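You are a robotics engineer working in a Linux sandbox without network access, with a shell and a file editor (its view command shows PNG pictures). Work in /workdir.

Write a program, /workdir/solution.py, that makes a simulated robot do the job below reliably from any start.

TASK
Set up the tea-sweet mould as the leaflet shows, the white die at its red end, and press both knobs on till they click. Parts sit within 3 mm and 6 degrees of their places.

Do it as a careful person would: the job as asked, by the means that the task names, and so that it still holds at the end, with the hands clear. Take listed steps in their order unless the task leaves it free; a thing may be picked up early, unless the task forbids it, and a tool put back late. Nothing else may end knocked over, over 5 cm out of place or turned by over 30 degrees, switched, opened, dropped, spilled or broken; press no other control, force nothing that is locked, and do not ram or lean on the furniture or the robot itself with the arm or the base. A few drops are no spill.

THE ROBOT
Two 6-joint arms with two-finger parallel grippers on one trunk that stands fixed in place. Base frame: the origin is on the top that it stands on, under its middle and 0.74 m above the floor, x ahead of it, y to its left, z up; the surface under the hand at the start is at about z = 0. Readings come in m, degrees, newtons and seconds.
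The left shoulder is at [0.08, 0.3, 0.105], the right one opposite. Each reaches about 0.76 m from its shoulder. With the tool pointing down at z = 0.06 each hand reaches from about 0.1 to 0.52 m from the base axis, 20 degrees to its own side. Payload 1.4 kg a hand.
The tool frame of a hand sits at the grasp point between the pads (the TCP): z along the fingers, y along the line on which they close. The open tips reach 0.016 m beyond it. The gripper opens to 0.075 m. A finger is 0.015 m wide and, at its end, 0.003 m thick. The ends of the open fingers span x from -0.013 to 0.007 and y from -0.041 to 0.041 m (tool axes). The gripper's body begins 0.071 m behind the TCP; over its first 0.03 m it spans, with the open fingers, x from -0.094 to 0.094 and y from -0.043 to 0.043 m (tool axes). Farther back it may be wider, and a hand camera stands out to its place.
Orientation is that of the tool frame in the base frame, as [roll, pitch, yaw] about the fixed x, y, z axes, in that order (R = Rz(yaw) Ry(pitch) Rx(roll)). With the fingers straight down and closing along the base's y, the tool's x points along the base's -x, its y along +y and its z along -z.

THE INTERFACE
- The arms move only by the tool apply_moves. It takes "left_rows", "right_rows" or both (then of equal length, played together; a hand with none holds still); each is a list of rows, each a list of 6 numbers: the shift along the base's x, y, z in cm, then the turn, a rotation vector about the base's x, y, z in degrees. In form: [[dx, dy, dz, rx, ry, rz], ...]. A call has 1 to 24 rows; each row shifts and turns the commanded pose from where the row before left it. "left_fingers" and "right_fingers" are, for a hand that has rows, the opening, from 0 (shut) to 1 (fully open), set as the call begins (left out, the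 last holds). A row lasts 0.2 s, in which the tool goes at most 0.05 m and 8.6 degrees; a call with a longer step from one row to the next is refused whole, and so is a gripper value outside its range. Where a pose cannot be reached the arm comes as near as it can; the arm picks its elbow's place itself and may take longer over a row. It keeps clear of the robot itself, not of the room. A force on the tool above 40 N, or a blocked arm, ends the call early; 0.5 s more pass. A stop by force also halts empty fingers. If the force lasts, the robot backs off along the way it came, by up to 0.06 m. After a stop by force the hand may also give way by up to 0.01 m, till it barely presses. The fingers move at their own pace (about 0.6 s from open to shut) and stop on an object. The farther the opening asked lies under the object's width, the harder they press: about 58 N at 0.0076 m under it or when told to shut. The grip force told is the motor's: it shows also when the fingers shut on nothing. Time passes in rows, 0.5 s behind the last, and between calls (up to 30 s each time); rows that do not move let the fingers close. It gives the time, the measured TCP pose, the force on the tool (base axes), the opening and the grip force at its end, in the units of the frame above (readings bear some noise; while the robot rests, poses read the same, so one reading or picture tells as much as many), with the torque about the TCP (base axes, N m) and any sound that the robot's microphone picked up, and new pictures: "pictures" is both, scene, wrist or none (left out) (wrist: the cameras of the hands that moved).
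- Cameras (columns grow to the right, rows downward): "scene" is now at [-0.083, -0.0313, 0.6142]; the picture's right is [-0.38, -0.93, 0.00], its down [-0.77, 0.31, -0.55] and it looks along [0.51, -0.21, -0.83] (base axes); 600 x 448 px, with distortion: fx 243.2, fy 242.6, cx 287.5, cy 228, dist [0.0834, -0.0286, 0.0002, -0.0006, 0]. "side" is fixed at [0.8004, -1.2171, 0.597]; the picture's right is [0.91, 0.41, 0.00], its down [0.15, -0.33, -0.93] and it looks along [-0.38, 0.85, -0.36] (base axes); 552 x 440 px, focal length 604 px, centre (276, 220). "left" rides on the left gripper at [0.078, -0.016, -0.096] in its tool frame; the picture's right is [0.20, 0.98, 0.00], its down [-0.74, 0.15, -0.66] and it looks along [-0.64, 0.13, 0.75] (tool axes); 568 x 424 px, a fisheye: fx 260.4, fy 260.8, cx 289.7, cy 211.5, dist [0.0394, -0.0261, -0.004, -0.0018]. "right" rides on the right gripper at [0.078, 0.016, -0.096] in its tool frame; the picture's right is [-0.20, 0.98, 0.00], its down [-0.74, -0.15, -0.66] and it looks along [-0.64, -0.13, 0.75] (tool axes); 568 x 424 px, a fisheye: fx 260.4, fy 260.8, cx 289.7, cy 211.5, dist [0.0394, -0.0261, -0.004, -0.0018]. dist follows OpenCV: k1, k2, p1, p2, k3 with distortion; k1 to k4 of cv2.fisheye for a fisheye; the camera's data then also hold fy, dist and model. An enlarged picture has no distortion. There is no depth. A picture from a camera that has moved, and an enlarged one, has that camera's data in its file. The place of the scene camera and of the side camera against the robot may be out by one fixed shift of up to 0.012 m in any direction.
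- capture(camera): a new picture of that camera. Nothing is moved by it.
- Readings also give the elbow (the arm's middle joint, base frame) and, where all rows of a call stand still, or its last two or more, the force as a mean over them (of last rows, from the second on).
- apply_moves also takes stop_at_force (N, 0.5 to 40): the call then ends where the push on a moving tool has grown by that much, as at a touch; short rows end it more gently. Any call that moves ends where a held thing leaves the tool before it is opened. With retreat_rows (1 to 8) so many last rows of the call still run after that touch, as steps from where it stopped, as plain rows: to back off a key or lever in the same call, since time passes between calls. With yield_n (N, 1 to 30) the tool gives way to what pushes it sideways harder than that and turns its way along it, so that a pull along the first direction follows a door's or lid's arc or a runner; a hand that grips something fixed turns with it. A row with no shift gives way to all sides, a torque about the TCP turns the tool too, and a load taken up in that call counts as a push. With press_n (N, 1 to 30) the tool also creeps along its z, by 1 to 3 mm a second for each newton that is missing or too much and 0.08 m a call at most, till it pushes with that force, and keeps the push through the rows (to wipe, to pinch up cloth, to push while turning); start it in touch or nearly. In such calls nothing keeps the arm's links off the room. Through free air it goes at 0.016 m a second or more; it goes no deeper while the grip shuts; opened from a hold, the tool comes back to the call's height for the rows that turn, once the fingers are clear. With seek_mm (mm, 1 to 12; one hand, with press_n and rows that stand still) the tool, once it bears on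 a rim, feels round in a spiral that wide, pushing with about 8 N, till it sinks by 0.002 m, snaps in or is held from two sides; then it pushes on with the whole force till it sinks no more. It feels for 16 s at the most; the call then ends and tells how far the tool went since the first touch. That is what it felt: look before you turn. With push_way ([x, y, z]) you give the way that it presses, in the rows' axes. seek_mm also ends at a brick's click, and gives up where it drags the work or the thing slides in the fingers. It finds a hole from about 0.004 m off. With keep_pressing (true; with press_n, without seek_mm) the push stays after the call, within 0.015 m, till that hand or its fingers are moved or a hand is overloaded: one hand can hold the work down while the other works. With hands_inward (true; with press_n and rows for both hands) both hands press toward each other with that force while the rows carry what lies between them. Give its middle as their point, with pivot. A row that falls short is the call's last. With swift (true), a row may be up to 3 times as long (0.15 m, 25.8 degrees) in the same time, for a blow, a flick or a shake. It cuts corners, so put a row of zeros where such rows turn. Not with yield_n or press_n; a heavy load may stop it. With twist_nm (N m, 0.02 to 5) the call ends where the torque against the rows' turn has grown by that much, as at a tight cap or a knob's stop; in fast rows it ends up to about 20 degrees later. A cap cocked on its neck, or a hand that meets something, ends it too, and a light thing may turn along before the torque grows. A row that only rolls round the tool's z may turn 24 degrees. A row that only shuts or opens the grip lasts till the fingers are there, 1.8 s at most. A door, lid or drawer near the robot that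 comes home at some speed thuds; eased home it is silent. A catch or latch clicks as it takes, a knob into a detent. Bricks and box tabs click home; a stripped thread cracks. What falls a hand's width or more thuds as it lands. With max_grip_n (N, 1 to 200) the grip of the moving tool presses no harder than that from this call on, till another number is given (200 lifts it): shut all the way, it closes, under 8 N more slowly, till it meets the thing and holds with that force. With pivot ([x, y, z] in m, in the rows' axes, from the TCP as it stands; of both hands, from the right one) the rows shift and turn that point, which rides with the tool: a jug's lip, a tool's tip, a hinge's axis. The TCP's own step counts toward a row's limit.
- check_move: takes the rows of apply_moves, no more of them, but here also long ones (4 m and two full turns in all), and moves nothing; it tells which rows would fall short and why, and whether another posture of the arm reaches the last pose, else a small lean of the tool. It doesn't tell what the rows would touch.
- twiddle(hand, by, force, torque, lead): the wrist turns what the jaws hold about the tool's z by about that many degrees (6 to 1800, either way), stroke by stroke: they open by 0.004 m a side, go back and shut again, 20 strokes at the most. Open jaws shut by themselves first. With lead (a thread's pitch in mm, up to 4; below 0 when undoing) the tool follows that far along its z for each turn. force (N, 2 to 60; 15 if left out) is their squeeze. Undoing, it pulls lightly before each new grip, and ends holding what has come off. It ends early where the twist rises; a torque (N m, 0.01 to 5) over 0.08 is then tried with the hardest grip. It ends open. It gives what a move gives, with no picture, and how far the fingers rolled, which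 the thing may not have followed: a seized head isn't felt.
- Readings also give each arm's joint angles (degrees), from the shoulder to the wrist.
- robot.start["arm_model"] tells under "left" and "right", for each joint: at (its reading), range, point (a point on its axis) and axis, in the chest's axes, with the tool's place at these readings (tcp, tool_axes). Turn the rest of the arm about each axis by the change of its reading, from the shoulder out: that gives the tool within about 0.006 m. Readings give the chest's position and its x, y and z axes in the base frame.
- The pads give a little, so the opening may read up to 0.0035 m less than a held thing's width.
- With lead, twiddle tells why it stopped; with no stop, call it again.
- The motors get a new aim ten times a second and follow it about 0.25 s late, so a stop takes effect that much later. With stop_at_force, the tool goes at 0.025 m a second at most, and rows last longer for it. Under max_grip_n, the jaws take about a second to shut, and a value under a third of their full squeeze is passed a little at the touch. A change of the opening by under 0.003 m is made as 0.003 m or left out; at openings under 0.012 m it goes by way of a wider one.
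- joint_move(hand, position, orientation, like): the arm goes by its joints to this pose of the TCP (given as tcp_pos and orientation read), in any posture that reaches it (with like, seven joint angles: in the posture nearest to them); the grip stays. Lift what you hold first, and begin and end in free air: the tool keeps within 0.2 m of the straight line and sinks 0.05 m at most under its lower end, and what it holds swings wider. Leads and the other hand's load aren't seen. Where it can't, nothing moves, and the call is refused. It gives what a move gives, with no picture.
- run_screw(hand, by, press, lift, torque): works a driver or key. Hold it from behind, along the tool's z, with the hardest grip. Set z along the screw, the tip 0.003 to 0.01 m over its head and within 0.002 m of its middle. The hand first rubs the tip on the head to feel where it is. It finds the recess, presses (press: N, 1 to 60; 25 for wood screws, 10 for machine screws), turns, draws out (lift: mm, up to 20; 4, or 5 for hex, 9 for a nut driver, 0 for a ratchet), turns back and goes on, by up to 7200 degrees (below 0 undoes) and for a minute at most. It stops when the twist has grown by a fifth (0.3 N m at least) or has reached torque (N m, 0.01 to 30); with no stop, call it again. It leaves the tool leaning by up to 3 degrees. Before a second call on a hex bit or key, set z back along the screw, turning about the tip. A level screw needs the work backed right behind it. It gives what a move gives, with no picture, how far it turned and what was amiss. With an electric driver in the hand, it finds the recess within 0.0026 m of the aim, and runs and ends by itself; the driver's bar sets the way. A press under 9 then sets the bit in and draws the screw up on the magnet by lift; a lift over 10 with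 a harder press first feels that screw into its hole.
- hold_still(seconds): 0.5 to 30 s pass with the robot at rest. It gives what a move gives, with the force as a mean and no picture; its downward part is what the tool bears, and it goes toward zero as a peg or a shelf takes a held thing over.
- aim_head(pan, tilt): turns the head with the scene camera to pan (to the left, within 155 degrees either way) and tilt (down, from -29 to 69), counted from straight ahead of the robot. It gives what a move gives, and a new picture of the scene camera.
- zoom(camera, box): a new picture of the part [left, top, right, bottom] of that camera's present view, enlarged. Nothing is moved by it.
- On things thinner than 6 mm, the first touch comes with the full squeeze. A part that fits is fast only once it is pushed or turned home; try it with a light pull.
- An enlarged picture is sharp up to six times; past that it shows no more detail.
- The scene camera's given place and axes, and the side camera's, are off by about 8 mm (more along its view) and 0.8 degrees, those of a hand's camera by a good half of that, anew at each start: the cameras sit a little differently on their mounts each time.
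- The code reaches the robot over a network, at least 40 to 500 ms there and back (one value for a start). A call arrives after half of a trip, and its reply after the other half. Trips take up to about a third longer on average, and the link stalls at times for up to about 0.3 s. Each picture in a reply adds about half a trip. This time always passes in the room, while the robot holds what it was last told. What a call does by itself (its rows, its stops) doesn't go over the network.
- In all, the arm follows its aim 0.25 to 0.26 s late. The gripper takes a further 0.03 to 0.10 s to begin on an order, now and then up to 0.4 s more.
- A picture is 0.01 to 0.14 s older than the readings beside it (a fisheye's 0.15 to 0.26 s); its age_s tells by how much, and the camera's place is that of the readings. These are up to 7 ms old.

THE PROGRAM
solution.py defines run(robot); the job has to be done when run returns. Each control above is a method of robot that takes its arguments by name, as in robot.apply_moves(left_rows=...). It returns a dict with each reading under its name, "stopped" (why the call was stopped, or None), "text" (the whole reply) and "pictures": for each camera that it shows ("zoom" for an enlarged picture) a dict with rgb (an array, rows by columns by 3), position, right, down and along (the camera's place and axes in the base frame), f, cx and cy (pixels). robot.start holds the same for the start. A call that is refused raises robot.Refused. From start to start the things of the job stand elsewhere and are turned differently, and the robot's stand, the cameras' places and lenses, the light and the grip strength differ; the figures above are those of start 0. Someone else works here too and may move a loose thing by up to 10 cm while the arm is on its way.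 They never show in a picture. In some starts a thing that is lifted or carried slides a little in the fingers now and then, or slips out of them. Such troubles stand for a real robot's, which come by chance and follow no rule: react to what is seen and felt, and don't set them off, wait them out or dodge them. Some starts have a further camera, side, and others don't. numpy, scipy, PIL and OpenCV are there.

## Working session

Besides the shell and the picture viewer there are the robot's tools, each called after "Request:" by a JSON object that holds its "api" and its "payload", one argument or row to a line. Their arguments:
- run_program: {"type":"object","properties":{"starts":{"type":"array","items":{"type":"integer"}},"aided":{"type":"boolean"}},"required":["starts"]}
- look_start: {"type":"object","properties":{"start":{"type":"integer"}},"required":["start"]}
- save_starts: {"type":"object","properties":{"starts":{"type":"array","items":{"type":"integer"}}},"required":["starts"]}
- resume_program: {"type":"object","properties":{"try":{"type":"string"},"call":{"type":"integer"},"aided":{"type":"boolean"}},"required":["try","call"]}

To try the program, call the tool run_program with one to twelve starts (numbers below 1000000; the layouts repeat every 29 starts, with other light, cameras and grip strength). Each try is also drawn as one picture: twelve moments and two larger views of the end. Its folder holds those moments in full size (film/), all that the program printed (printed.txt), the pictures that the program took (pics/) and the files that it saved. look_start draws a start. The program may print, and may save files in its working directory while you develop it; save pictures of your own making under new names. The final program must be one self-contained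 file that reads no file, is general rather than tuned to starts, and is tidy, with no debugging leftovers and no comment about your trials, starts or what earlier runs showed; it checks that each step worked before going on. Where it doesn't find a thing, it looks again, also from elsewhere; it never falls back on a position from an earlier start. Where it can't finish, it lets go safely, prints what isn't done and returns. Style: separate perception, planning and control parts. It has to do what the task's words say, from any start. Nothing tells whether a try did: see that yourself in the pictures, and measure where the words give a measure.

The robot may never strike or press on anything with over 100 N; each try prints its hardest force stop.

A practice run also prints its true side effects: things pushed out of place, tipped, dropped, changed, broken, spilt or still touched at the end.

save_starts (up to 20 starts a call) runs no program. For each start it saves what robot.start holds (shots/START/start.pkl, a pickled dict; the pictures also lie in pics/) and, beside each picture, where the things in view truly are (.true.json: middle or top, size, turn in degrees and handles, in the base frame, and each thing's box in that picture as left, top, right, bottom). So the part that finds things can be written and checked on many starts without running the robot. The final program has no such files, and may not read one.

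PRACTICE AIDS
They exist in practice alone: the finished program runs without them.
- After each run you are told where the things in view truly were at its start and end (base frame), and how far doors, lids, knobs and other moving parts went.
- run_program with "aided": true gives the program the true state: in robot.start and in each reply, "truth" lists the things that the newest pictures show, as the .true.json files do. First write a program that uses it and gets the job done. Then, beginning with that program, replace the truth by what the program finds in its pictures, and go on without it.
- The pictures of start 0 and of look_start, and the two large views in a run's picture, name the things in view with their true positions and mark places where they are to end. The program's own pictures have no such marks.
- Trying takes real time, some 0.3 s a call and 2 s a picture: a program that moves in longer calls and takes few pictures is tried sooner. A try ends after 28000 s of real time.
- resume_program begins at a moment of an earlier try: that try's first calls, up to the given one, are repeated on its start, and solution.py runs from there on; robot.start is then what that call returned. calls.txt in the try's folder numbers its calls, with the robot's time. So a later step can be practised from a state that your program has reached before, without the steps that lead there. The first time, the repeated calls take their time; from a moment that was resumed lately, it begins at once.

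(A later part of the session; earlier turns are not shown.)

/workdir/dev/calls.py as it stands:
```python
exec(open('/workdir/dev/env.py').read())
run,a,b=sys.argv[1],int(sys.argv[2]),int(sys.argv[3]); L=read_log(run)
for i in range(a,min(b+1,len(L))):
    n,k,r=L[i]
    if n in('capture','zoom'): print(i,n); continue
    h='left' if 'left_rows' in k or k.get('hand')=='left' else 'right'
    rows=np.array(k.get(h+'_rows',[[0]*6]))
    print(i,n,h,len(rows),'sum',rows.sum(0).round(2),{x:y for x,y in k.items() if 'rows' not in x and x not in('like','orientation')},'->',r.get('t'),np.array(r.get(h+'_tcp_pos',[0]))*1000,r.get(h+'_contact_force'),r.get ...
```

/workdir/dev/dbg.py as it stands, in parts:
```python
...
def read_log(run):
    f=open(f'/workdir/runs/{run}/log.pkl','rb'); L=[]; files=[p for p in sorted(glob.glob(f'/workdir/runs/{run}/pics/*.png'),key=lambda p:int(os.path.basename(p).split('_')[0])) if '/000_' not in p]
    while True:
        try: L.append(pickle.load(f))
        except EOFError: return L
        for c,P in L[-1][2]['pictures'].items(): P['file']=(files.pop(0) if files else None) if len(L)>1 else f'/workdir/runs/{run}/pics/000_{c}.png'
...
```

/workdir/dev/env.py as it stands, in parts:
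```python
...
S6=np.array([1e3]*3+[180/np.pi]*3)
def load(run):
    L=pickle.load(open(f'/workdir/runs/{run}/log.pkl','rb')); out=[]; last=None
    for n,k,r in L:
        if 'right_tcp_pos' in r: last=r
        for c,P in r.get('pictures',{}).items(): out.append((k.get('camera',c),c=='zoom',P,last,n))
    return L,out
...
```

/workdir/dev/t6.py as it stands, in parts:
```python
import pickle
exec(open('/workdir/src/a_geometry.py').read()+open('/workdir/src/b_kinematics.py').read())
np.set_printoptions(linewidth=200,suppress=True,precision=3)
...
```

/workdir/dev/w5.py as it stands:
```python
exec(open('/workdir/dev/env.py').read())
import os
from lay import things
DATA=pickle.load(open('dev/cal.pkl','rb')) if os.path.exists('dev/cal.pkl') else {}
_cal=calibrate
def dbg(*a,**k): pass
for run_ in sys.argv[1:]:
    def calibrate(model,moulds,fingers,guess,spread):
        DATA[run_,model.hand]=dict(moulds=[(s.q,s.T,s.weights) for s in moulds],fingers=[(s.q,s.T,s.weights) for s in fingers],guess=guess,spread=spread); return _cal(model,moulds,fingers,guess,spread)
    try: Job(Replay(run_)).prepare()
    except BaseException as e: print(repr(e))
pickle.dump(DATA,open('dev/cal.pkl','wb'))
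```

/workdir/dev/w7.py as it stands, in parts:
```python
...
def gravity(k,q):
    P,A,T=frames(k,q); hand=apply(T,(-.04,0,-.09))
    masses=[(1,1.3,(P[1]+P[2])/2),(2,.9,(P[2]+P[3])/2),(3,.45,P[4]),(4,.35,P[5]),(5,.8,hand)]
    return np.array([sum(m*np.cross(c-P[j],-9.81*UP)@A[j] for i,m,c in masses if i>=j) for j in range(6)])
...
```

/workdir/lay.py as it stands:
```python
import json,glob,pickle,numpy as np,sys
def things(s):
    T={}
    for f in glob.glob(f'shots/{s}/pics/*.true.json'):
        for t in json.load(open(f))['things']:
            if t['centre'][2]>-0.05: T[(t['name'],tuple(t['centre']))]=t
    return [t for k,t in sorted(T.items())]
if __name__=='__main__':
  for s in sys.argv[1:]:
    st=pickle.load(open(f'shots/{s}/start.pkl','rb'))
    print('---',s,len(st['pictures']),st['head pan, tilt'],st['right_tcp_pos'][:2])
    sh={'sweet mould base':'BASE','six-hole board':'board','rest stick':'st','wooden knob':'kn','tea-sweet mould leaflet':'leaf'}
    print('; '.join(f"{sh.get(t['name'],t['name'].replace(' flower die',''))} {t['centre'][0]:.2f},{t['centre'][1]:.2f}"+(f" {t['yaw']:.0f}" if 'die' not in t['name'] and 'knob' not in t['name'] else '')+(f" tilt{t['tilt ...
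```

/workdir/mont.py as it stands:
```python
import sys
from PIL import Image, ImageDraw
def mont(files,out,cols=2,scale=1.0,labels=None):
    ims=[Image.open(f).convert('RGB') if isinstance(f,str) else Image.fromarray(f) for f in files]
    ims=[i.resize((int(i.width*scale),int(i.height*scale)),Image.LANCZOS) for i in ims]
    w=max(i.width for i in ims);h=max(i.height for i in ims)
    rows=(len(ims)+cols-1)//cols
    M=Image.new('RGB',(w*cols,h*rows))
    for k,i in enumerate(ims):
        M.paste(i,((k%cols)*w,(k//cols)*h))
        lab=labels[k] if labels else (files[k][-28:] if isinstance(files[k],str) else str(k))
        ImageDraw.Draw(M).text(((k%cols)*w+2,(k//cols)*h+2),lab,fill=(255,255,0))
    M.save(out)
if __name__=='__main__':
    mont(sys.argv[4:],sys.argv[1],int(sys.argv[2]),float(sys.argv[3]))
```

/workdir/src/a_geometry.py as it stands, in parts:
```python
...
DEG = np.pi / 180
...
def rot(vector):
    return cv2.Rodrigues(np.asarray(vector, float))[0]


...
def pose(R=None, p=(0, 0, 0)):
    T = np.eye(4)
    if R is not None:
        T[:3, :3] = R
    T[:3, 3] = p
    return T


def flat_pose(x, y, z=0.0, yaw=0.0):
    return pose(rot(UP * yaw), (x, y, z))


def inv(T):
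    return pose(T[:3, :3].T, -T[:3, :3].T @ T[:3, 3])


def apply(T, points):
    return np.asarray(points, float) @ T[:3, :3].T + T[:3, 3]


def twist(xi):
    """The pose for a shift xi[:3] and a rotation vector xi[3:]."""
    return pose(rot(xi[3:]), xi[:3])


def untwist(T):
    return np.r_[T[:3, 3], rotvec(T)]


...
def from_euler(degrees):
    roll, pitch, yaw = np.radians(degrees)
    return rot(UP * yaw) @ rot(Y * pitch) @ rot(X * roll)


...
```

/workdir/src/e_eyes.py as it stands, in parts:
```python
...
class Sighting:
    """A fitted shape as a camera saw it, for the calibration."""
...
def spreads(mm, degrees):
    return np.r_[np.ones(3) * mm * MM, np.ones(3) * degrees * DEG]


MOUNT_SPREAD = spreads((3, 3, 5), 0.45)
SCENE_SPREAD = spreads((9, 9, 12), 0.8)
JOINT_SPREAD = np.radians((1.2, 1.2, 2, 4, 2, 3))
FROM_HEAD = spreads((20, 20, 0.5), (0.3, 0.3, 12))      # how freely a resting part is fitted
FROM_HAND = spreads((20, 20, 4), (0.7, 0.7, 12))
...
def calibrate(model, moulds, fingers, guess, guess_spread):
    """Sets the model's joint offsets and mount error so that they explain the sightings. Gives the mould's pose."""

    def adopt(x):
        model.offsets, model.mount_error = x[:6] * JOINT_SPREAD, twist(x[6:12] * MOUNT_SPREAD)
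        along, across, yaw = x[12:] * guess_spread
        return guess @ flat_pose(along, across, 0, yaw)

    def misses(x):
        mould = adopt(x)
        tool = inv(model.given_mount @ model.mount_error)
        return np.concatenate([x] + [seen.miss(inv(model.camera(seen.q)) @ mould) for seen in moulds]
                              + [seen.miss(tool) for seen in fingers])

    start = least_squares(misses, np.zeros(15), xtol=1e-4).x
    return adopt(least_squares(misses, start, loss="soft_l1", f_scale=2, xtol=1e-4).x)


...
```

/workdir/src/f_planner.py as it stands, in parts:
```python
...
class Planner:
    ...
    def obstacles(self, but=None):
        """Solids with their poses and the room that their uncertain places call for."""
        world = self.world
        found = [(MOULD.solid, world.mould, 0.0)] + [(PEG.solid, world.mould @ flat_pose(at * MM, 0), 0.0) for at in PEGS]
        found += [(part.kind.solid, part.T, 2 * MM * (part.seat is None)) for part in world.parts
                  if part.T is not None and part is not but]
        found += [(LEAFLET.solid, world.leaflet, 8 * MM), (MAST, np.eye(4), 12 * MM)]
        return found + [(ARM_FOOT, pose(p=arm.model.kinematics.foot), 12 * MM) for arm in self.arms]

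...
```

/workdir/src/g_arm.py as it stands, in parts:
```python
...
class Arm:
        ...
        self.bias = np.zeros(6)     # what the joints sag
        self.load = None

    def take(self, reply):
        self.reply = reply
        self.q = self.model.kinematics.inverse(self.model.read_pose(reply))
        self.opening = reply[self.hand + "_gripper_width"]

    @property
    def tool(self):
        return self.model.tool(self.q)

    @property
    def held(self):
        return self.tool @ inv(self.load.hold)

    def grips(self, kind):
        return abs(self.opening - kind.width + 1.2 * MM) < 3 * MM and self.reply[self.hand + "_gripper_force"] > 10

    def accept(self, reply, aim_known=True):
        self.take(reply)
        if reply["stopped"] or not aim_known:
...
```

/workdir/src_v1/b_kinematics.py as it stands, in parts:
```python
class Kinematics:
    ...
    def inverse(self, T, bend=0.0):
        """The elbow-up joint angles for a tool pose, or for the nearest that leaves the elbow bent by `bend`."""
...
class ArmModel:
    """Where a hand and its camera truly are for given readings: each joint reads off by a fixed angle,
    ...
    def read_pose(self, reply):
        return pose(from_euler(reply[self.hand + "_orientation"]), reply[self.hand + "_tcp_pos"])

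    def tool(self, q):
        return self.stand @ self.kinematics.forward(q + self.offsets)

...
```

```bash
cd /workdir
for s in 41 64 65; do echo "== $s"; grep -B7 "MISHAP" runs/013_start$s/dbg.txt | sed '/no hand can take the knob/,$d' | cut -c1-200; done
```

```text
== 41
[235 492s] checkpoint: 5
[235 492s] plan blue die: left 3.29 [ 14.89  32.63  86.39  32.94  80.84 -18.28] tilt 30.0 [-5.    0.   13.51] None
[241 506s] look blue die: 0.89 [509.9  159.5   16.31] [-3.51 -0.39  0.85] 1.0
[241 506s] plan blue die: left 2.69 [ 15.05  31.85  87.43  32.66  80.91 -18.15] tilt 30.0 [-5.    0.   13.51] None
[243 513s] settle: [ 1.88 -0.19  3.55] [-0.   -0.41  0.07 -0.47  0.1   0.08] [-0.18 -0.06 -0.93  0.4  -0.08 -0.15]
[244 517s] settle: [ 0.17 -0.4  -0.82] [ 0.02  0.28 -0.3   0.23 -0.08 -0.08] [-0.17  0.14 -0.97  0.64 -0.13 -0.19]
[246 517s] look blue die: 0.86 [510.43 159.42  16.99] [ 0.53 -0.08  0.67] 1.0
[247 521s] MISHAP: Mishap('the fingers met something on their way to the blue die')
--
[292 609s] plan black die: right 3.74 [61.56 51.63 50.97 44.93 92.96  9.38] tilt 30.0 [-5.    0.   13.51] None
[299 630s] look black die: 0.82 [331.13 194.97  32.31] [-2.61  0.66  3.1 ] 1.0
[299 630s] plan black die: right 3.27 [61.36 51.17 51.13 45.01 90.31  4.77] tilt 30.0 [-5.    0.   13.51] None
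[301 638s] settle: [-0.16  1.65  2.84] [ 0.02 -0.18 -0.14 -0.2  -0.26 -0.09] [-0.12  0.04 -0.26 -0.26 -0.33 -0.12]
[302 642s] settle: [ 1.2  -0.08  1.52] [-0.12 -0.07 -0.15  0.01  0.    0.06] [-0.14  0.13 -0.18 -0.16 -0.2  -0.07]
[304 642s] look black die: 0.84 [331.13 193.04  31.83] [ 0.   -1.93 -0.48] 1.0
[307 650s] grip: 26.4 59.2 [-0.13 -0.93 -5.86]
[307 650s] MISHAP: Mishap('the hand has no room to set the black die down')
--
[420 893s] reply: None ['heard: snap'] ['heard']
[420 893s] pressed: -3.95 [ 1.41  0.43 -4.01 -0.28 -4.81 -0.32] [-1.7, -3.1, 24.0]
[425 899s] check knob: (148, 163) (157, 183) [ 0.6   0.85  0.1  -0.54 -0.18 -0.03] [0.75]
[425 899s] checkpoint: 1
[425 899s] plan knob: right 1.52 [-39.51   5.55 120.13  41.71  87.42  -6.09] tilt 10.0 [-1.74  0.    9.47] None
[429 909s] track knob: 0.08 [(0.56, 95)]
[430 909s] look knob: 0.64 [ 334.23 -405.8    23.48] [59.89 72.59  4.85] -0.0
== 64
[41 74s] plan stick: right 2.88 [-35.54  23.44  98.29  58.96  89.65  62.17] tilt 0.0 [19.   0.  14.5] None
[47 87s] look stick: 0.82 [ 356.79 -448.75    9.04] [-2.38  0.67 -8.85] 1.0
[47 87s] plan stick: right 2.25 [-35.66  23.58 100.2   56.91  89.65  61.94] tilt 0.0 [19.   0.  14.5] None
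[49 95s] settle: [-0.05 -0.06  0.24] [-0.05 -0.08  0.06 -0.07 -0.12 -0.15] [0. 0. 0. 0. 0. 0.]
[51 95s] look stick: 0.83 [ 356.33 -449.16    8.56] [-0.46 -0.41 -0.48] 1.0
[54 105s] grip: 15.2 52.1 [-1.14  0.54  3.17]
[58 112s] inspect stick: (106, 113) [-0.17 -0.75 -8.42 -0.22  0.49 -0.19] (622, 667) [ 0.87  0.7   2.44 -0.01  0.19 -0.14]
[58 112s] MISHAP: Mishap('the hand has no room to set the stick down')
--
[435 1000s] reply: None ['heard: snap'] ['heard']
[435 1000s] pressed: -3.91 [ 2.52  0.21 -3.92 -0.42 -4.52 -0.03] [-2.1, -2.0, 25.1]
[440 1007s] check knob: (142, 154) (154, 174) [ 0.68  0.76 -0.   -0.24 -0.19  0.02] [0.81]
[440 1007s] checkpoint: 1
[440 1007s] plan knob: right 1.59 [-36.33  11.84 113.91  44.98  88.78   1.6 ] tilt 10.0 [-1.74  0.    9.47] None
[444 1017s] track knob: 0.08 [(0.63, 57), (0.47, 121)]
[445 1017s] look knob: 0.68 [ 354.92 -451.75   12.01] [46.28 32.15 -6.34] 0.0
== 65
[58 113s] settle: [ 0.55 -0.15  0.45] [ 0.04  0.   -0.12 -0.03  0.06 -0.02] [ 0.09 -0.16 -0.42  0.26  0.01  0.05]
[60 113s] look stick: 0.89 [ 514.75 -440.08    0.47] [ -2.44   1.79 -10.95] 1.0
[60 113s] plan stick: right 3.69 [-21.04  47.    62.    66.59  78.87 -78.89] tilt 10.0 [-46.74   0.    15.47] None
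[64 122s] look stick: 0.86 [ 529.7  -430.91   -8.22] [14.95  9.16 -8.7 ] 1.0
[64 122s] plan stick: right 3.21 [-19.37  50.39  57.92  67.01  78.94 -77.27] tilt 10.0 [-46.74   0.    15.47] None
[67 132s] settle: [ 0.02  0.35 -0.03] [ 0.08 -0.02  0.05 -0.01  0.1  -0.05] [ 0.07 -0.16 -0.37  0.28 -0.03  0.06]
[69 132s] look stick: 0.83 [ 524.34 -435.54    1.98] [-5.36 -4.63 10.2 ] 1.0
[69 132s] MISHAP: Mishap('the stick does not stay in one place')
--
[109 205s] check stick: (110, 115) (718, 753) [-0.11  0.03 -0.69 -0.08  0.51 -0.05] [0.93]
[109 205s] checkpoint: 10
[109 205s] plan stick: right 3.91 [-29.14  46.55  67.55  62.39  73.66  93.03] tilt -15.0 [21.59  0.   15.38] None
[114 214s] look stick: 0.84 [ 515.49 -439.1    -5.07] [-8.85 -3.56 -7.05] 1.0
[114 214s] plan stick: right 3.22 [-30.07  45.43  71.17  60.12  73.64  92.15] tilt -15.0 [21.59  0.   15.38] None
[117 223s] settle: [-1.07  0.21 -1.27] [-0.12 -0.07  0.49 -0.25 -0.25 -0.01] [ 0.06 -0.18 -0.23  0.32 -0.15  0.2 ]
[119 223s] look stick: 0.87 [ 516.31 -437.33   -4.88] [0.82 1.76 0.19] 1.0
[121 231s] MISHAP: Mishap('the fingers met something on their way to the stick')
--
[350 741s] inspect black die: (118, 148) [ 4.62 -0.58  1.    0.44 -3.77  0.3 ] (459, 542) [ 0.88 -0.13  0.47 -0.09 -0.09 -0.16]
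[350 741s] aim: 1.01 [-1.5  -0.91 12.35 -0.09 -4.25 -0.26]
[352 748s] settle: [ 0.26 -0.59 -0.13] [ 0.02  0.2  -0.19  0.11  0.23  0.15] [-0.28  0.04 -0.75  0.61 -0.13 -0.44]
[354 748s] slid?: (93, 135) (104, 134) [-8.1  -0.23  1.78  0.4   1.91  0.05]
[354 748s] inspect black die: (104, 134) [-8.1  -0.23  1.78  0.4   1.91  0.05] (460, 520) [-0.38  0.22 -0.46  0.02  0.04  0.09]
[354 748s] aim: 5.41 [ 6.01 -0.21 18.41 -0.14  2.18 -0.52]
[356 756s] entered: 11.39 [ 5.32  2.33 12.1   0.44 -1.7  -0.4 ] [1.5, -1.9, 6.8]
[357 758s] MISHAP: Mishap('the black die does not go into its place')
--
[494 1057s] track knob: 0.52 [(0.54, 95), (0.51, 8)]
[495 1057s] look knob: 0.54 [ 278.38 -442.87   17.99] [-0.19  4.55  2.09] 1.0
[495 1057s] plan knob: right 1.17 [-33.89   1.74 124.52  41.9   90.56   8.65] tilt 10.0 [-1.74  0.    9.47] None
[497 1065s] settle: [-1.61 -0.82  9.17] [-0.48 -1.31 -0.87  1.51 -0.43 -0.81] [-0.39 -0.32 -0.39  0.43 -0.18 -0.56]
[498 1070s] settle: [-1.61 -0.44  7.73] [-0.39 -0.9  -0.93  1.58 -0.35 -0.61] [-0.15  0.33  0.04 -0.33  0.04 -0.15]
[499 1070s] track knob: 0.53 [(0.53, 8), (0.48, 30)]
[500 1070s] look knob: 0.61 [ 290.68 -444.95   13.39] [12.29 -2.07 -4.59] -0.0
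```

```bash
cd /workdir; sed -n '/plan black die/,/MISHAP/p' runs/013_start65/dbg.txt | head -40| cut -c1-200; ls runs/013_start65/dbg | grep black; python dev/calls.py 013_start41 243 248 | cut -c1-250;  python dev/calls.py 013_start41 301 308 | cut -c1-250
```

```text
[308 634s] plan black die: right 3.86 [59.68 53.39 49.96 44.66 86.71 -5.91] tilt 30.0 [-5.    0.   13.51] None
[315 656s] look black die: 0.8 [336.73 197.1   30.98] [-7.5   1.7  11.12] 1.0
[315 656s] plan black die: right 3.38 [60.68 52.6  48.9  46.46 88.19 -3.34] tilt 30.0 [-5.    0.   13.51] None
[317 664s] settle: [ 2.22  0.47 -1.56] [-0.2   0.36 -0.27 -0.2  -0.13 -0.07] [-0.34 -0.25 -0.58  0.25 -0.27 -0.35]
[318 668s] settle: [0.53 0.25 1.36] [-0.08  0.57 -1.41  0.93 -0.21 -0.22] [-0.24 -0.43 -0.45  0.35 -0.21 -0.32]
[320 668s] look black die: 0.86 [337.2  196.    32.08] [ 0.48 -1.1   1.1 ] 1.0
[323 677s] grip: 26.6 52.9 [ 0.44 -1.2  -0.96]
[327 684s] slid?: (100, 146) (115, 145) [-1.74 -0.6   3.17 -0.79  1.43  0.74]
[327 684s] inspect black die: (115, 145) [-1.74 -0.6   3.17 -0.79  1.43  0.74] (489, 633) [-4.4  -0.75  0.19 -0.2   0.41 -0.16]
[328 690s] settle: [-1.6  -0.23 -1.27] [ 0.3  -0.81  0.85 -0.73  0.49  0.77] [-0.21 -0.72  0.26 -0.11 -0.1  -0.21]
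[329 694s] settle: [-1.91  0.38 -2.04] [ 0.18 -0.51  0.86 -0.6   0.08  0.22] [-0.36 -0.31 -0.17  0.25 -0.34 -0.59]
[331 694s] slid?: (96, 137) (89, 122) [-6.16 -0.41  7.08 -0.22 -1.59  0.53]
[331 694s] inspect black die: (96, 137) [-0.67 -0.06  0.75 -0.05 -0.16  0.04] (417, 506) [-0.1  -0.52  0.29 -0.03 -0.17  0.07]
[331 694s] aim: 1.88 [ 1.04  1.5  12.43 -0.08 -0.31 -0.09]
[332 700s] settle: [-0.46 -0.54 -0.61] [-0.12 -0.1   0.21 -0.13  0.01  0.17] [-0.45 -0.06 -0.6   0.55 -0.39 -0.7 ]
[333 704s] settle: [ 0.23 -1.16 -0.31] [-0.16 -0.    0.03  0.04  0.15 -0.43] [-0.38 -0.01 -0.7   0.62 -0.39 -0.79]
[335 704s] slid?: (101, 130) (118, 160) [ 8.04  0.39  3.06 -0.11 -3.25 -0.03]
[335 704s] inspect black die: (101, 130) [-0.53 -0.01  0.6  -0.05 -0.01  0.03] (399, 506) [ 0.69 -0.01  0.08 -0.07  0.01 -0.05]
[335 704s] aim: 0.46 [ 0.35 -0.21 14.7  -0.2   0.14  0.24]
[336 710s] entered: 9.29 [ 1.8  -1.53  9.43 -0.55 -0.69 -0.06] [1.5, -0.6, 3.6]
[338 717s] settle: [-0.06  0.53 -0.03] [ 0.05 -0.08  0.09 -0.13 -0.11  0.16] [-0.3  -0.   -0.72  0.6  -0.46 -0.57]
[340 717s] inspect black die: (99, 123) [-0.15 -0.    0.23  0.02 -0.02 -0.01] (417, 512) [-0.73 -0.09 -0.35  0.04 -0.08  0.05]
[340 717s] aim: 0.18 [ 0.07 -0.03 15.44  0.02 -0.22 -0.12]
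[341 723s] entered: 9.07 [ 0.84 -1.87  9.16 -0.64 -0.38 -0.16] [1.2, -0.6, 5.0]
[343 729s] settle: [ 0.1  -0.07  0.53] [ 0.06 -0.2   0.02 -0.01  0.09 -0.1 ] [-0.33  0.04 -0.76  0.66 -0.41 -0.65]
[345 729s] slid?: (88, 123) (101, 126) [-8.73 -0.23  4.77  0.08  8.48  0.24]
[345 729s] inspect black die: (101, 126) [-8.73 -0.23  4.77  0.08  8.48  0.24] (411, 507) [-0.03  0.07  0.23 -0.03  0.05 -0.01]
[345 729s] aim: 4.92 [ 7.56 -0.22 14.72 -0.28  8.57 -0.29]
[347 736s] settle: [0.21 1.5  0.37] [ 0.22 -0.   -0.02 -0.09 -0.25  0.14] [-0.36  0.14 -0.77  0.67 -0.45 -0.61]
[348 741s] settle: [-0.03 -0.4  -0.18] [-0.38  0.2  -0.02  0.2  -0.38 -0.48] [-0.47  0.14 -0.76  0.71 -0.33 -0.67]
[350 741s] slid?: (99, 148) (118, 148) [ 4.62 -0.58  1.    0.44 -3.77  0.3 ]
[350 741s] inspect black die: (118, 148) [ 4.62 -0.58  1.    0.44 -3.77  0.3 ] (459, 542) [ 0.88 -0.13  0.47 -0.09 -0.09 -0.16]
[350 741s] aim: 1.01 [-1.5  -0.91 12.35 -0.09 -4.25 -0.26]
[352 748s] settle: [ 0.26 -0.59 -0.13] [ 0.02  0.2  -0.19  0.11  0.23  0.15] [-0.28  0.04 -0.75  0.61 -0.13 -0.44]
[354 748s] slid?: (93, 135) (104, 134) [-8.1  -0.23  1.78  0.4   1.91  0.05]
[354 748s] inspect black die: (104, 134) [-8.1  -0.23  1.78  0.4   1.91  0.05] (460, 520) [-0.38  0.22 -0.46  0.02  0.04  0.09]
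[354 748s] aim: 5.41 [ 6.01 -0.21 18.41 -0.14  2.18 -0.52]
[356 756s] entered: 11.39 [ 5.32  2.33 12.1   0.44 -1.7  -0.4 ] [1.5, -1.9, 6.8]
[357 758s] MISHAP: Mishap('the black die does not go into its place')
[374 787s] plan black die: right 2.14 [ 73.92  16.2  105.09  46.67  88.57  -2.76] tilt 10.0 [-1.74  0.   13.12] None
315_look_black_die.jpg
320_look_black_die.jpg
327_inspect_black_die.jpg
331_inspect_black_die.jpg
335_inspect_black_die.jpg
340_inspect_black_die.jpg
345_inspect_black_die.jpg
350_inspect_black_die.jpg
354_inspect_black_die.jpg
379_look_black_die.jpg
384_look_black_die.jpg
387_look_black_die.jpg
392_look_black_die.jpg
395_look_black_die.jpg
399_look_black_die.jpg
405_inspect_black_die.jpg
409_inspect_black_die.jpg
413_inspect_black_die.jpg
417_inspect_black_die.jpg
424_check_black_die.jpg
243 apply_moves left 1 sum [0. 0. 0. 0. 0. 0.] {} -> 512.7 [520.6 162.9  64.2] [0.2, 0.4, 0.0] 0.0497 None None None
244 apply_moves left 18 sum [-0.09  0.01 -0.18  0.08  0.39 -0.06] {} -> 517.0 [518.9 162.7  59.9] [-0.9, 0.3, 0.3] 0.0497 None None None
245 capture
246 zoom
247 apply_moves left 14 sum [ 0.09  0.02 -1.89 -0.05 -0.08 -2.98] {} -> 521.0 [521.8 162.9  48.5] [0.4, 0.3, 1.7] 0.0497 None None None
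248 apply_moves left 2 sum [ 0.23 -0.03  0.71 -0.22 -1.   -0.08] {} -> 522.0 [522.2 162.6  49. ] [2.6, -0.4, -0.3] 0.0497 None None None
301 apply_moves right 23 sum [ 0.23  0.42 -3.47 -0.    0.    0.  ] {} -> 637.6 [330.8 203.4  84.8] [-4.8, -6.2, -2.7] 0.0495 None None None
302 apply_moves right 18 sum [ 0.01 -0.08 -0.15 -0.27  0.05 -0.12] {} -> 641.9 [332.2 201.7  83.4] [1.6, 4.3, 1.5] 0.0495 None None None
303 capture
304 zoom
305 apply_moves right 15 sum [-0.06 -0.16 -2.13 -0.09  0.11 -1.39] {} -> 646.0 [330.3 197.5  52.2] [4.0, 6.7, 1.8] 0.0495 None None None
306 apply_moves right 11 sum [ 0.    0.   -1.07 -0.    0.    0.  ] {} -> 648.9 [330.7 200.4  48.5] [1.4, 4.3, 0.7] 0.0495 None None None
307 apply_moves right 4 sum [0. 0. 0. 0. 0. 0.] {'right_fingers': 0.0} -> 650.5 [330.9 199.3  44.7] [3.3, 5.5, 1.5] 0.0264 None None None
308 apply_moves right 2 sum [-0.01 -0.09 -0.6  -0.51  0.24  0.05] {} -> 651.6 [330.2 199.8  44.7] [3.1, 6.0, 0.8] 0.0264 None None None
```

```bash
cd /workdir; python mont.py v/a.png 1 1 runs/013_start65/dbg/335_inspect_black_die.jpg runs/013_start65/dbg/354_inspect_black_die.jpg; python dev/calls.py 013_start65 315 324 | cut -c1-250
```

```text
315 zoom
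316 apply_moves right 3 sum [-0.79  0.15  0.52  0.    0.15 -1.96] {} -> 658.0 [338.3 197.2 112.1] [-0.9, -2.6, 0.2] 0.0497 None None None
317 apply_moves right 24 sum [ 0.21  0.38 -2.66 -0.    0.    0.  ] {} -> 663.5 [339.8 200.5  77.5] [-0.8, -1.9, -0.3] 0.0497 None None None
318 apply_moves right 18 sum [-0.11 -0.02  0.08 -0.07 -0.    0.04] {} -> 667.8 [338.1 200.3  80.4] [0.6, 1.6, -0.6] 0.0497 None None None
319 capture
320 zoom
321 apply_moves right 15 sum [ 0.05 -0.11 -1.96  0.02 -0.13  1.4 ] {} -> 672.2 [337.2 198.2  55.2] [2.8, 4.9, 1.0] 0.0497 None None None
322 apply_moves right 13 sum [ 0.01  0.01 -1.07 -0.    0.    0.  ] {} -> 675.5 [338.7 197.7  48.3] [-2.6, -4.1, -2.7] 0.0497 None None None
323 apply_moves right 4 sum [0. 0. 0. 0. 0. 0.] {'right_fingers': 0.0} -> 677.2 [338.7 197.8  48.5] [-0.4, -0.7, 0.1] 0.0266 None None None
324 apply_moves right 24 sum [ -4.46 -43.42   2.86  -1.34  -1.83  18.13] {} -> 682.8 [ 293.1 -238.7   85.3] [0.5, 0.6, 1.2] 0.0266 None None None
```

View /workdir/v/a.png

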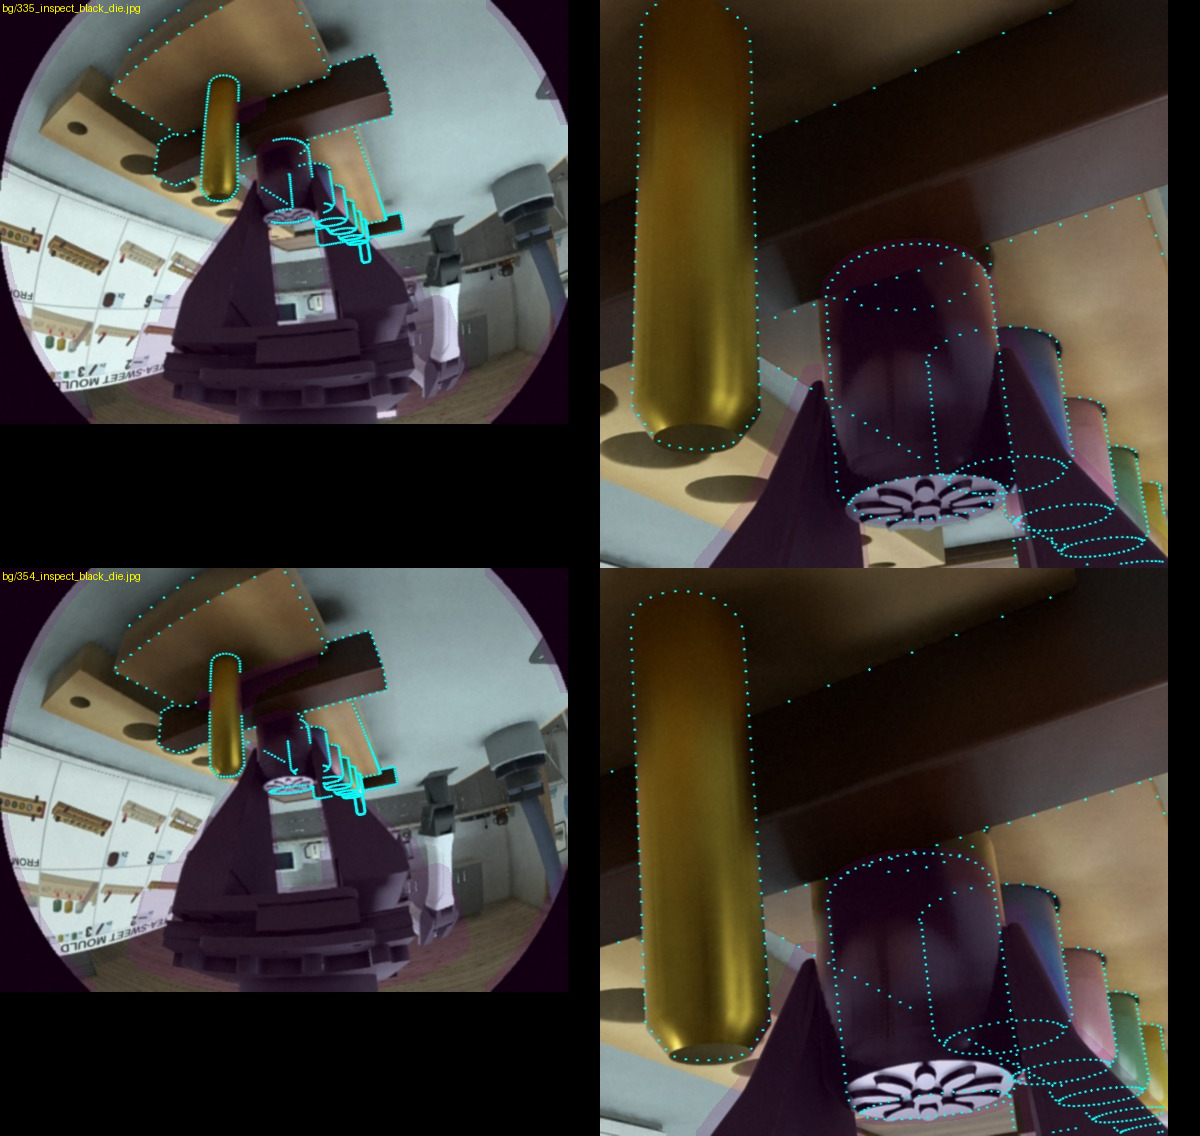

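```bash
cd /workdir; cat > dev/k2.py <<'E'
__name__='x'
exec(open('/workdir/dev/w7.py').read())
def trace(run,hand):
    L=read_log(run); m=ArmModel(L[0][2],hand); k=m.kinematics; cmd=None; R=[]
    for i,(n,kw,r) in enumerate(L):
        if 'refused' in r: continue
        if n=='joint_move' and kw['hand']==hand: cmd=pose(from_euler(kw['orientation']),kw['position']); continue
        elif n=='apply_moves' and hand+'_rows' in kw and cmd is not None:
            qs=[k.inverse(cmd)]
            for row in np.array(kw[hand+'_rows']): cmd=pose(rot(row[3:]*DEG)@cmd[:3,:3],cmd[:3,3]+row[:3]/100); qs.append(k.inverse(cmd))
            if 'press_n' in kw or r['stopped']: cmd=None; continue
        else: continue
        R.append((i,np.array(qs),k.inverse(m.read_pose(r)),r))
    return k,R
if __name__=='x' and len(sys.argv)>1:
  for run in sys.argv[1:]:
    idx={int(l[1:].split()[0]) for l in open(f'runs/{run}/dbg.txt') if 'settle:' in l}
    for hand in ('right','left'):
        k,R=trace(run,hand); A=np.array([np.r_[(q-qs[-1])/DEG,gravity(k,q)] for i,qs,q,r in R if i in idx and abs(q-qs[-1]).max()<2.2*DEG and abs(r[hand+'_gripper_width']-.054)>.002])
        if len(A)<4: continue
        print(run,hand,len(A),'mean',A[:,:6].mean(0),'sd',A[:,:6].std(0))
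        B=np.array([(q-qs[-1])/DEG*np.sign(qs[-3]-qs[-4]) for i,qs,q,r in R if len(qs)>8 and abs(qs[-1]-qs[-3]).max()<1e-6 and abs(np.diff(qs,2,axis=0)[:-3]).mean()<.6*DEG and abs(q-qs[-1]).max()<2.2*DEG])
        print('     lag after plain moves',np.median(B,0),len(B))
        for j in (1,2,3):
            X_=np.c_[A[:,6+j],np.ones(len(A))]; c=np.linalg.lstsq(X_,A[:,j],rcond=None)[0]; print('     j',j,'slope,const',c,'res',(X_@c-A[:,j]).std().round(2),'g range',A[:,6+j].min().round(1),A[:,6+j].max().round(1))
E
python dev/k2.py 013_start41 013_start58 013_start60 013_start64 013_start65
```

```text
013_start41 right 31 mean [ 0.08 -0.03  0.12  0.14  0.22  0.05] sd [0.16 0.13 0.21 0.23 0.13 0.14]
     lag after plain moves [-0.15 -0.24 -0.56 -0.56 -0.41 -0.3 ] 16
     j 1 slope,const [-0.01  0.07] res 0.13 g range 3.5 12.6
     j 2 slope,const [-0.    0.13] res 0.21 g range 5.1 6.2
     j 3 slope,const [ 0.36 -0.07] res 0.21 g range 0.2 1.2
013_start41 left 30 mean [ 0.21  0.08  0.71 -0.37  0.1   0.17] sd [0.07 0.28 0.35 0.25 0.09 0.1 ]
     lag after plain moves [-0.1  -0.75 -0.52 -0.45 -0.39 -0.34] 12
     j 1 slope,const [ 0.04 -0.3 ] res 0.27 g range 3.8 12.1
     j 2 slope,const [ 0.91 -4.6 ] res 0.28 g range 5.4 6.1
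     j 3 slope,const [-0.45 -0.02] res 0.24 g range 0.4 1.1
013_start58 right 33 mean [ 0.08  0.32 -0.05 -0.1   0.12 -0.05] sd [0.19 0.4  0.51 0.38 0.14 0.21]
     lag after plain moves [-0.29 -0.52 -0.56 -0.26 -0.22 -0.25] 11
     j 1 slope,const [0.01 0.28] res 0.4 g range 2.3 12.9
     j 2 slope,const [-0.54  2.91] res 0.47 g range 4.5 6.1
     j 3 slope,const [ 0.35 -0.28] res 0.36 g range -0.3 1.1
013_start58 left 26 mean [-0.11 -0.06  0.72 -0.24 -0.11 -0.03] sd [0.11 0.27 0.63 0.48 0.13 0.14]
     lag after plain moves [-0.19 -0.4  -0.37 -0.41 -0.37 -0.07] 10
     j 1 slope,const [-0.04  0.29] res 0.26 g range 3.7 12.2
     j 2 slope,const [  2.44 -13.37] res 0.39 g range 5.4 6.1
     j 3 slope,const [-1.47  0.84] res 0.38 g range 0.4 1.0
013_start60 right 25 mean [ 0.06  0.24 -0.12  0.03  0.19  0.09] sd [0.11 0.19 0.21 0.24 0.09 0.14]
     lag after plain moves [-0.24 -0.52 -0.62 -0.21 -0.29 -0.37] 11
     j 1 slope,const [0.   0.22] res 0.19 g range 2.6 12.6
     j 2 slope,const [ 0.12 -0.77] res 0.21 g range 5.1 6.1
     j 3 slope,const [ 0.13 -0.03] res 0.24 g range 0.1 1.1
013_start60 left 29 mean [ 0.16  0.35 -0.11  0.24  0.13  0.17] sd [0.09 0.47 0.31 0.28 0.12 0.12]
     lag after plain moves [-0.24 -0.44 -0.46 -0.41 -0.3  -0.28] 11
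     j 1 slope,const [ 0.19 -1.52] res 0.32 g range 3.1 12.2
     j 2 slope,const [-1.12  6.48] res 0.21 g range 5.5 6.2
     j 3 slope,const [ 0.92 -0.54] res 0.2 g range 0.5 1.1
013_start64 right 35 mean [-0.13  0.3  -0.26  0.23  0.05 -0.15] sd [0.11 0.29 0.32 0.23 0.17 0.16]
     lag after plain moves [-0.22 -0.4  -0.61 -0.35 -0.21 -0.3 ] 16
     j 1 slope,const [-0.01  0.37] res 0.29 g range 3.3 12.5
     j 2 slope,const [-0.73  3.65] res 0.24 g range 4.9 6.1
     j 3 slope,const [0.64 0.  ] res 0.15 g range 0.1 1.1
013_start64 left 31 mean [ 0.04  0.42 -0.43  0.46 -0.13 -0.05] sd [0.1  0.42 0.6  0.51 0.12 0.18]
     lag after plain moves [-0.06 -0.35 -0.21 -0.4  -0.39 -0.25] 10
     j 1 slope,const [ 0.14 -0.96] res 0.29 g range 4.3 12.1
     j 2 slope,const [-2.22 12.29] res 0.33 g range 5.5 6.2
     j 3 slope,const [ 1.74 -0.76] res 0.3 g range 0.5 1.1
013_start65 right 51 mean [ 0.22  0.07  0.44 -0.34  0.12  0.29] sd [0.23 0.36 0.41 0.45 0.19 0.35]
     lag after plain moves [-0.09 -0.45  0.   -0.09 -0.21 -0.32] 18
     j 1 slope,const [ 0.06 -0.33] res 0.32 g range 3.4 12.7
     j 2 slope,const [-0.25  1.82] res 0.41 g range 4.5 6.1
     j 3 slope,const [ 0.37 -0.51] res 0.43 g range -0.3 1.3
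013_start65 left 16 mean [-0.02  0.43 -0.27  0.15 -0.06  0.07] sd [0.07 0.28 0.3  0.34 0.07 0.11]
     lag after plain moves [-0.23 -0.7  -0.27 -0.52 -0.47 -0.31] 11
     j 1 slope,const [ 0.08 -0.4 ] res 0.23 g range 4.6 11.6
     j 2 slope,const [-0.5   2.66] res 0.26 g range 5.5 6.2
     j 3 slope,const [ 0.65 -0.4 ] res 0.29 g range 0.5 1.1
```

```bash
cd /workdir; cp -r src src_v2; python - <<'E'
def sub(f,a,b):
    s=open(f).read(); assert s.count(a)==1,(f,a,s.count(a)); open(f,'w').write(s.replace(a,b))
sub('src/e_eyes.py','''JOINT_SPREAD = np.radians((1.2, 1.2, 2, 4, 2, 3))
''','''STAND_SPREAD = spreads((9, 5, 4), (0.5, 1.0, 0.4))
JOINT_SPREAD = np.radians((0.6, 0.7, 0.8, 3, 1.5, 3.5))
''')
sub('src/e_eyes.py','''    """Sets the model's joint offsets and mount error so that they explain the sightings. Gives the mould's pose."""

    def adopt(x):
        model.offsets, model.mount_error = x[:6] * JOINT_SPREAD, twist(x[6:12] * MOUNT_SPREAD)
        along, across, yaw = x[12:] * guess_spread
''','''    """Sets the model's errors so that they explain the sightings. Gives the mould's pose."""
    foot = pose(p=model.kinematics.foot)

    def adopt(x):
        model.offsets, model.mount_error = x[:6] * JOINT_SPREAD, twist(x[6:12] * MOUNT_SPREAD)
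        model.stand = foot @ twist(x[12:18] * STAND_SPREAD) @ inv(foot)
        along, across, yaw = x[18:] * guess_spread
''')
sub('src/e_eyes.py','np.zeros(15), xtol','np.zeros(21), xtol')
sub('src/b_kinematics.py','''    def tool(self, q):
        return self.stand''','''    @property
    def foot(self):
        return apply(self.stand, self.kinematics.foot) * (1, 1, 0)

    def tool(self, q):
        return self.stand''')
s=open('src/f_planner.py').read().replace('model.kinematics.foot','model.foot'); open('src/f_planner.py','w').write(s)
E
python dev/w5.py 014_start32 014_start63 014_start64 014_start0
cat > dev/w10.py <<'E'
exec(open('/workdir/dev/env.py').read())
DATA=pickle.load(open('dev/cal.pkl','rb'))
def kabsch2(A,B):
    a,b=A.mean(0),B.mean(0); A=A-a;B=B-b; th=np.arctan2((A[:,0]*B[:,1]-A[:,1]*B[:,0]).sum(),(A[:,:2]*B[:,:2]).sum()); return th
for name,ss,js in (('old',spreads(.001,.0001),(1.2,1.2,2,4,2,3)),('new',STAND_SPREAD,np.degrees(JOINT_SPREAD)),('b',spreads((9,5,6),(.7,1.5,.4)),(.6,.5,.6,3,1.5,3.5)),('c',spreads((9,5,4),(.5,1.,.4)),(.6,.3,.4,3,1.5,3.5))):
  STAND_SPREAD=ss; JOINT_SPREAD=np.radians(js); print(name)
  for run in ('014_start32','014_start63','014_start64','014_start0'):
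    L=read_log(run); m=ArmModel(L[0][2],'right'); last=None; rows=[]; gripped=False
    for n,kw,r in L:
        if 'right_tcp_pos' in r: last=r
        if kw.get('right_fingers')==0: gripped=True
        if n=='capture' and gripped:
            tr=r['truth']; tr=tr['things'] if isinstance(tr,dict) else tr
            rows+=[(m.kinematics.inverse(m.read_pose(last)),np.array(t['centre'])) for t in tr if 'knob' in t['name'] and t['centre'][2]>.06]
    tr=L[0][2]['truth']; tr=tr['things'] if isinstance(tr,dict) else tr; t=[t for t in tr if 'base' in t['name']][0]
    d=DATA[run,'right']; M=calibrate(m,[Sighting(*x) for x in d['moulds']],[Sighting(*x) for x in d['fingers']],d['guess'],np.array([.012,.012,1*DEG]))
    Ts=[m.tool(q) for q,c in rows]; C=np.array([c for q,c in rows])
    def res(x): return (np.array([apply(flat_pose(x[0],x[1],0,x[2])@T,x[3:]) for T in Ts])-C).ravel()
    r=least_squares(res,np.zeros(6)); e=r.fun.reshape(-1,3)*1000
    print(' ',run,'rms',np.sqrt((e**2).mean(0)),'max',abs(e).max(0),'frame',r.x[:2]*1000,round(r.x[2]/DEG,2),'mould',(M[:2,3]-t['centre'][:2])*1000,'grip',r.x[3:]*1000,'off',np.degrees(m.offsets),'stand',untwist(m.stand)*S6)
E
python dev/w10.py
```

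```text
KeyError('left')
KeyError('left')
KeyError('left')
KeyError('left')
old
  014_start32 rms [1.28 1.26 2.18] max [3.4  3.97 8.11] frame [-18.33  -2.12] -0.25 mould [18.44  2.14] grip [0.07 0.04 8.2 ] off [ 0.16 -0.53 -0.02 -3.98 -0.09  5.17] stand [-0. -0. -0.  0.  0.  0.]
  014_start63 rms [1.13 1.27 1.52] max [2.29 3.67 4.74] frame [12.81  3.36] -0.02 mould [-13.94  -4.  ] grip [2.24 0.57 6.71] off [-0.42 -0.06  0.61  3.12 -0.42 -1.58] stand [ 0.  0. -0.  0.  0.  0.]
  014_start64 rms [1.45 1.59 2.25] max [3.09 4.11 5.56] frame [-3.98  7.47] -0.23 mould [ 3.8  -5.94] grip [ 3.37 -0.11  9.93] off [-0.04  0.04 -0.82  0.14  0.36 -6.52] stand [-0. -0. -0.  0.  0.  0.]
  014_start0 rms [1.21 1.32 1.52] max [2.46 2.85 4.71] frame [8.57 1.72] -0.4 mould [-7.67 -0.05] grip [3.68 0.81 9.15] off [ 0.63 -0.18  0.05  2.18  0.76 -1.02] stand [ 0.  0. -0.  0.  0.  0.]
new
  014_start32 rms [1.09 0.93 1.96] max [2.96 2.62 5.73] frame [-11.2   -2.45] -0.23 mould [12.13  2.78] grip [ 0.56 -0.17  7.19] off [-0.    0.21 -0.14 -3.96 -0.53  5.12] stand [-5.04 -0.09 -2.25 -0.11 -0.83 -0.  ]
  014_start63 rms [1.44 1.81 2.2 ] max [2.94 4.86 5.94] frame [7.4  1.64] -0.3 mould [-7.98 -1.21] grip [2.76 0.22 8.64] off [-0.24  0.07  0.1   3.69 -1.05 -1.83] stand [ 9.7   0.59 -6.85 -0.43 -0.84 -0.1 ]
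  014_start64 rms [1.55 1.92 3.1 ] max [3.21 4.68 9.09] frame [5.86 7.23] -0.27 mould [-5.3  -5.44] grip [ 3.99 -0.36 10.89] off [-0.07  0.29 -0.4  -0.23  0.03 -6.57] stand [-7.76 -0.67 -1.82 -0.33 -0.72 -0.03]
  014_start0 rms [1.39 1.7  2.13] max [2.74 3.74 6.88] frame [ 6.   -1.65] -0.17 mould [-5.41  2.33] grip [ 4.12  0.63 10.07] off [ 0.2   0.02 -0.31  2.51  0.39 -1.21] stand [ 2.35  2.13 -4.45 -0.29 -0.57  0.09]
b
  014_start32 rms [1.11 0.95 2.01] max [2.97 2.71 5.71] frame [-11.17  -2.52] -0.23 mould [12.05  2.76] grip [ 0.53 -0.18  7.24] off [-0.01  0.18 -0.11 -3.96 -0.54  5.11] stand [-4.99 -0.09 -2.37 -0.12 -0.84 -0.  ]
  014_start63 rms [1.53 1.86 2.36] max [3.26 4.94 6.34] frame [7.43 1.48] -0.3 mould [-8.11 -1.16] grip [2.73 0.15 8.87] off [-0.24  0.03 -0.05  3.85 -1.07 -1.83] stand [ 9.76  0.58 -7.82 -0.47 -0.85 -0.11]
  014_start64 rms [1.6  1.97 3.3 ] max [3.29 4.67 9.59] frame [5.76 7.11] -0.27 mould [-5.33 -5.41] grip [ 4.02 -0.36 11.2 ] off [-0.08  0.22 -0.24 -0.36  0.01 -6.58] stand [-7.74 -0.67 -1.43 -0.37 -0.7  -0.03]
  014_start0 rms [1.41 1.71 2.2 ] max [2.78 3.74 7.08] frame [ 6.03 -1.71] -0.17 mould [-5.45  2.36] grip [ 4.12  0.62 10.16] off [ 0.2   0.01 -0.29  2.51  0.37 -1.21] stand [ 2.39  2.12 -4.58 -0.3  -0.58  0.09]
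c
  014_start32 rms [1.14 0.98 2.04] max [3.06 2.82 5.83] frame [-11.36  -2.58] -0.22 mould [12.09  2.67] grip [ 0.48 -0.17  7.42] off [-0.    0.09 -0.04 -4.   -0.52  5.11] stand [-5.01 -0.08 -2.09 -0.13 -0.77 -0.  ]
  014_start63 rms [1.48 1.83 2.29] max [3.08 4.92 6.17] frame [7.33 1.57] -0.3 mould [-8.  -1.2] grip [2.75 0.19 8.79] off [-0.23  0.03  0.04  3.76 -1.05 -1.83] stand [ 9.71  0.59 -7.19 -0.45 -0.82 -0.1 ]
  014_start64 rms [1.62 1.94 3.39] max [3.34 4.51 9.72] frame [5.67 7.06] -0.27 mould [-5.39 -5.48] grip [ 3.94 -0.37 11.37] off [-0.07  0.12 -0.14 -0.4   0.03 -6.57] stand [-7.72 -0.66 -1.15 -0.37 -0.66 -0.03]
  014_start0 rms [1.37 1.69 2.13] max [2.58 3.62 6.93] frame [ 6.01 -1.63] -0.17 mould [-5.39  2.31] grip [ 4.14  0.68 10.07] off [ 0.2   0.   -0.11  2.34  0.39 -1.22] stand [ 2.35  2.13 -3.7  -0.28 -0.58  0.09]
```

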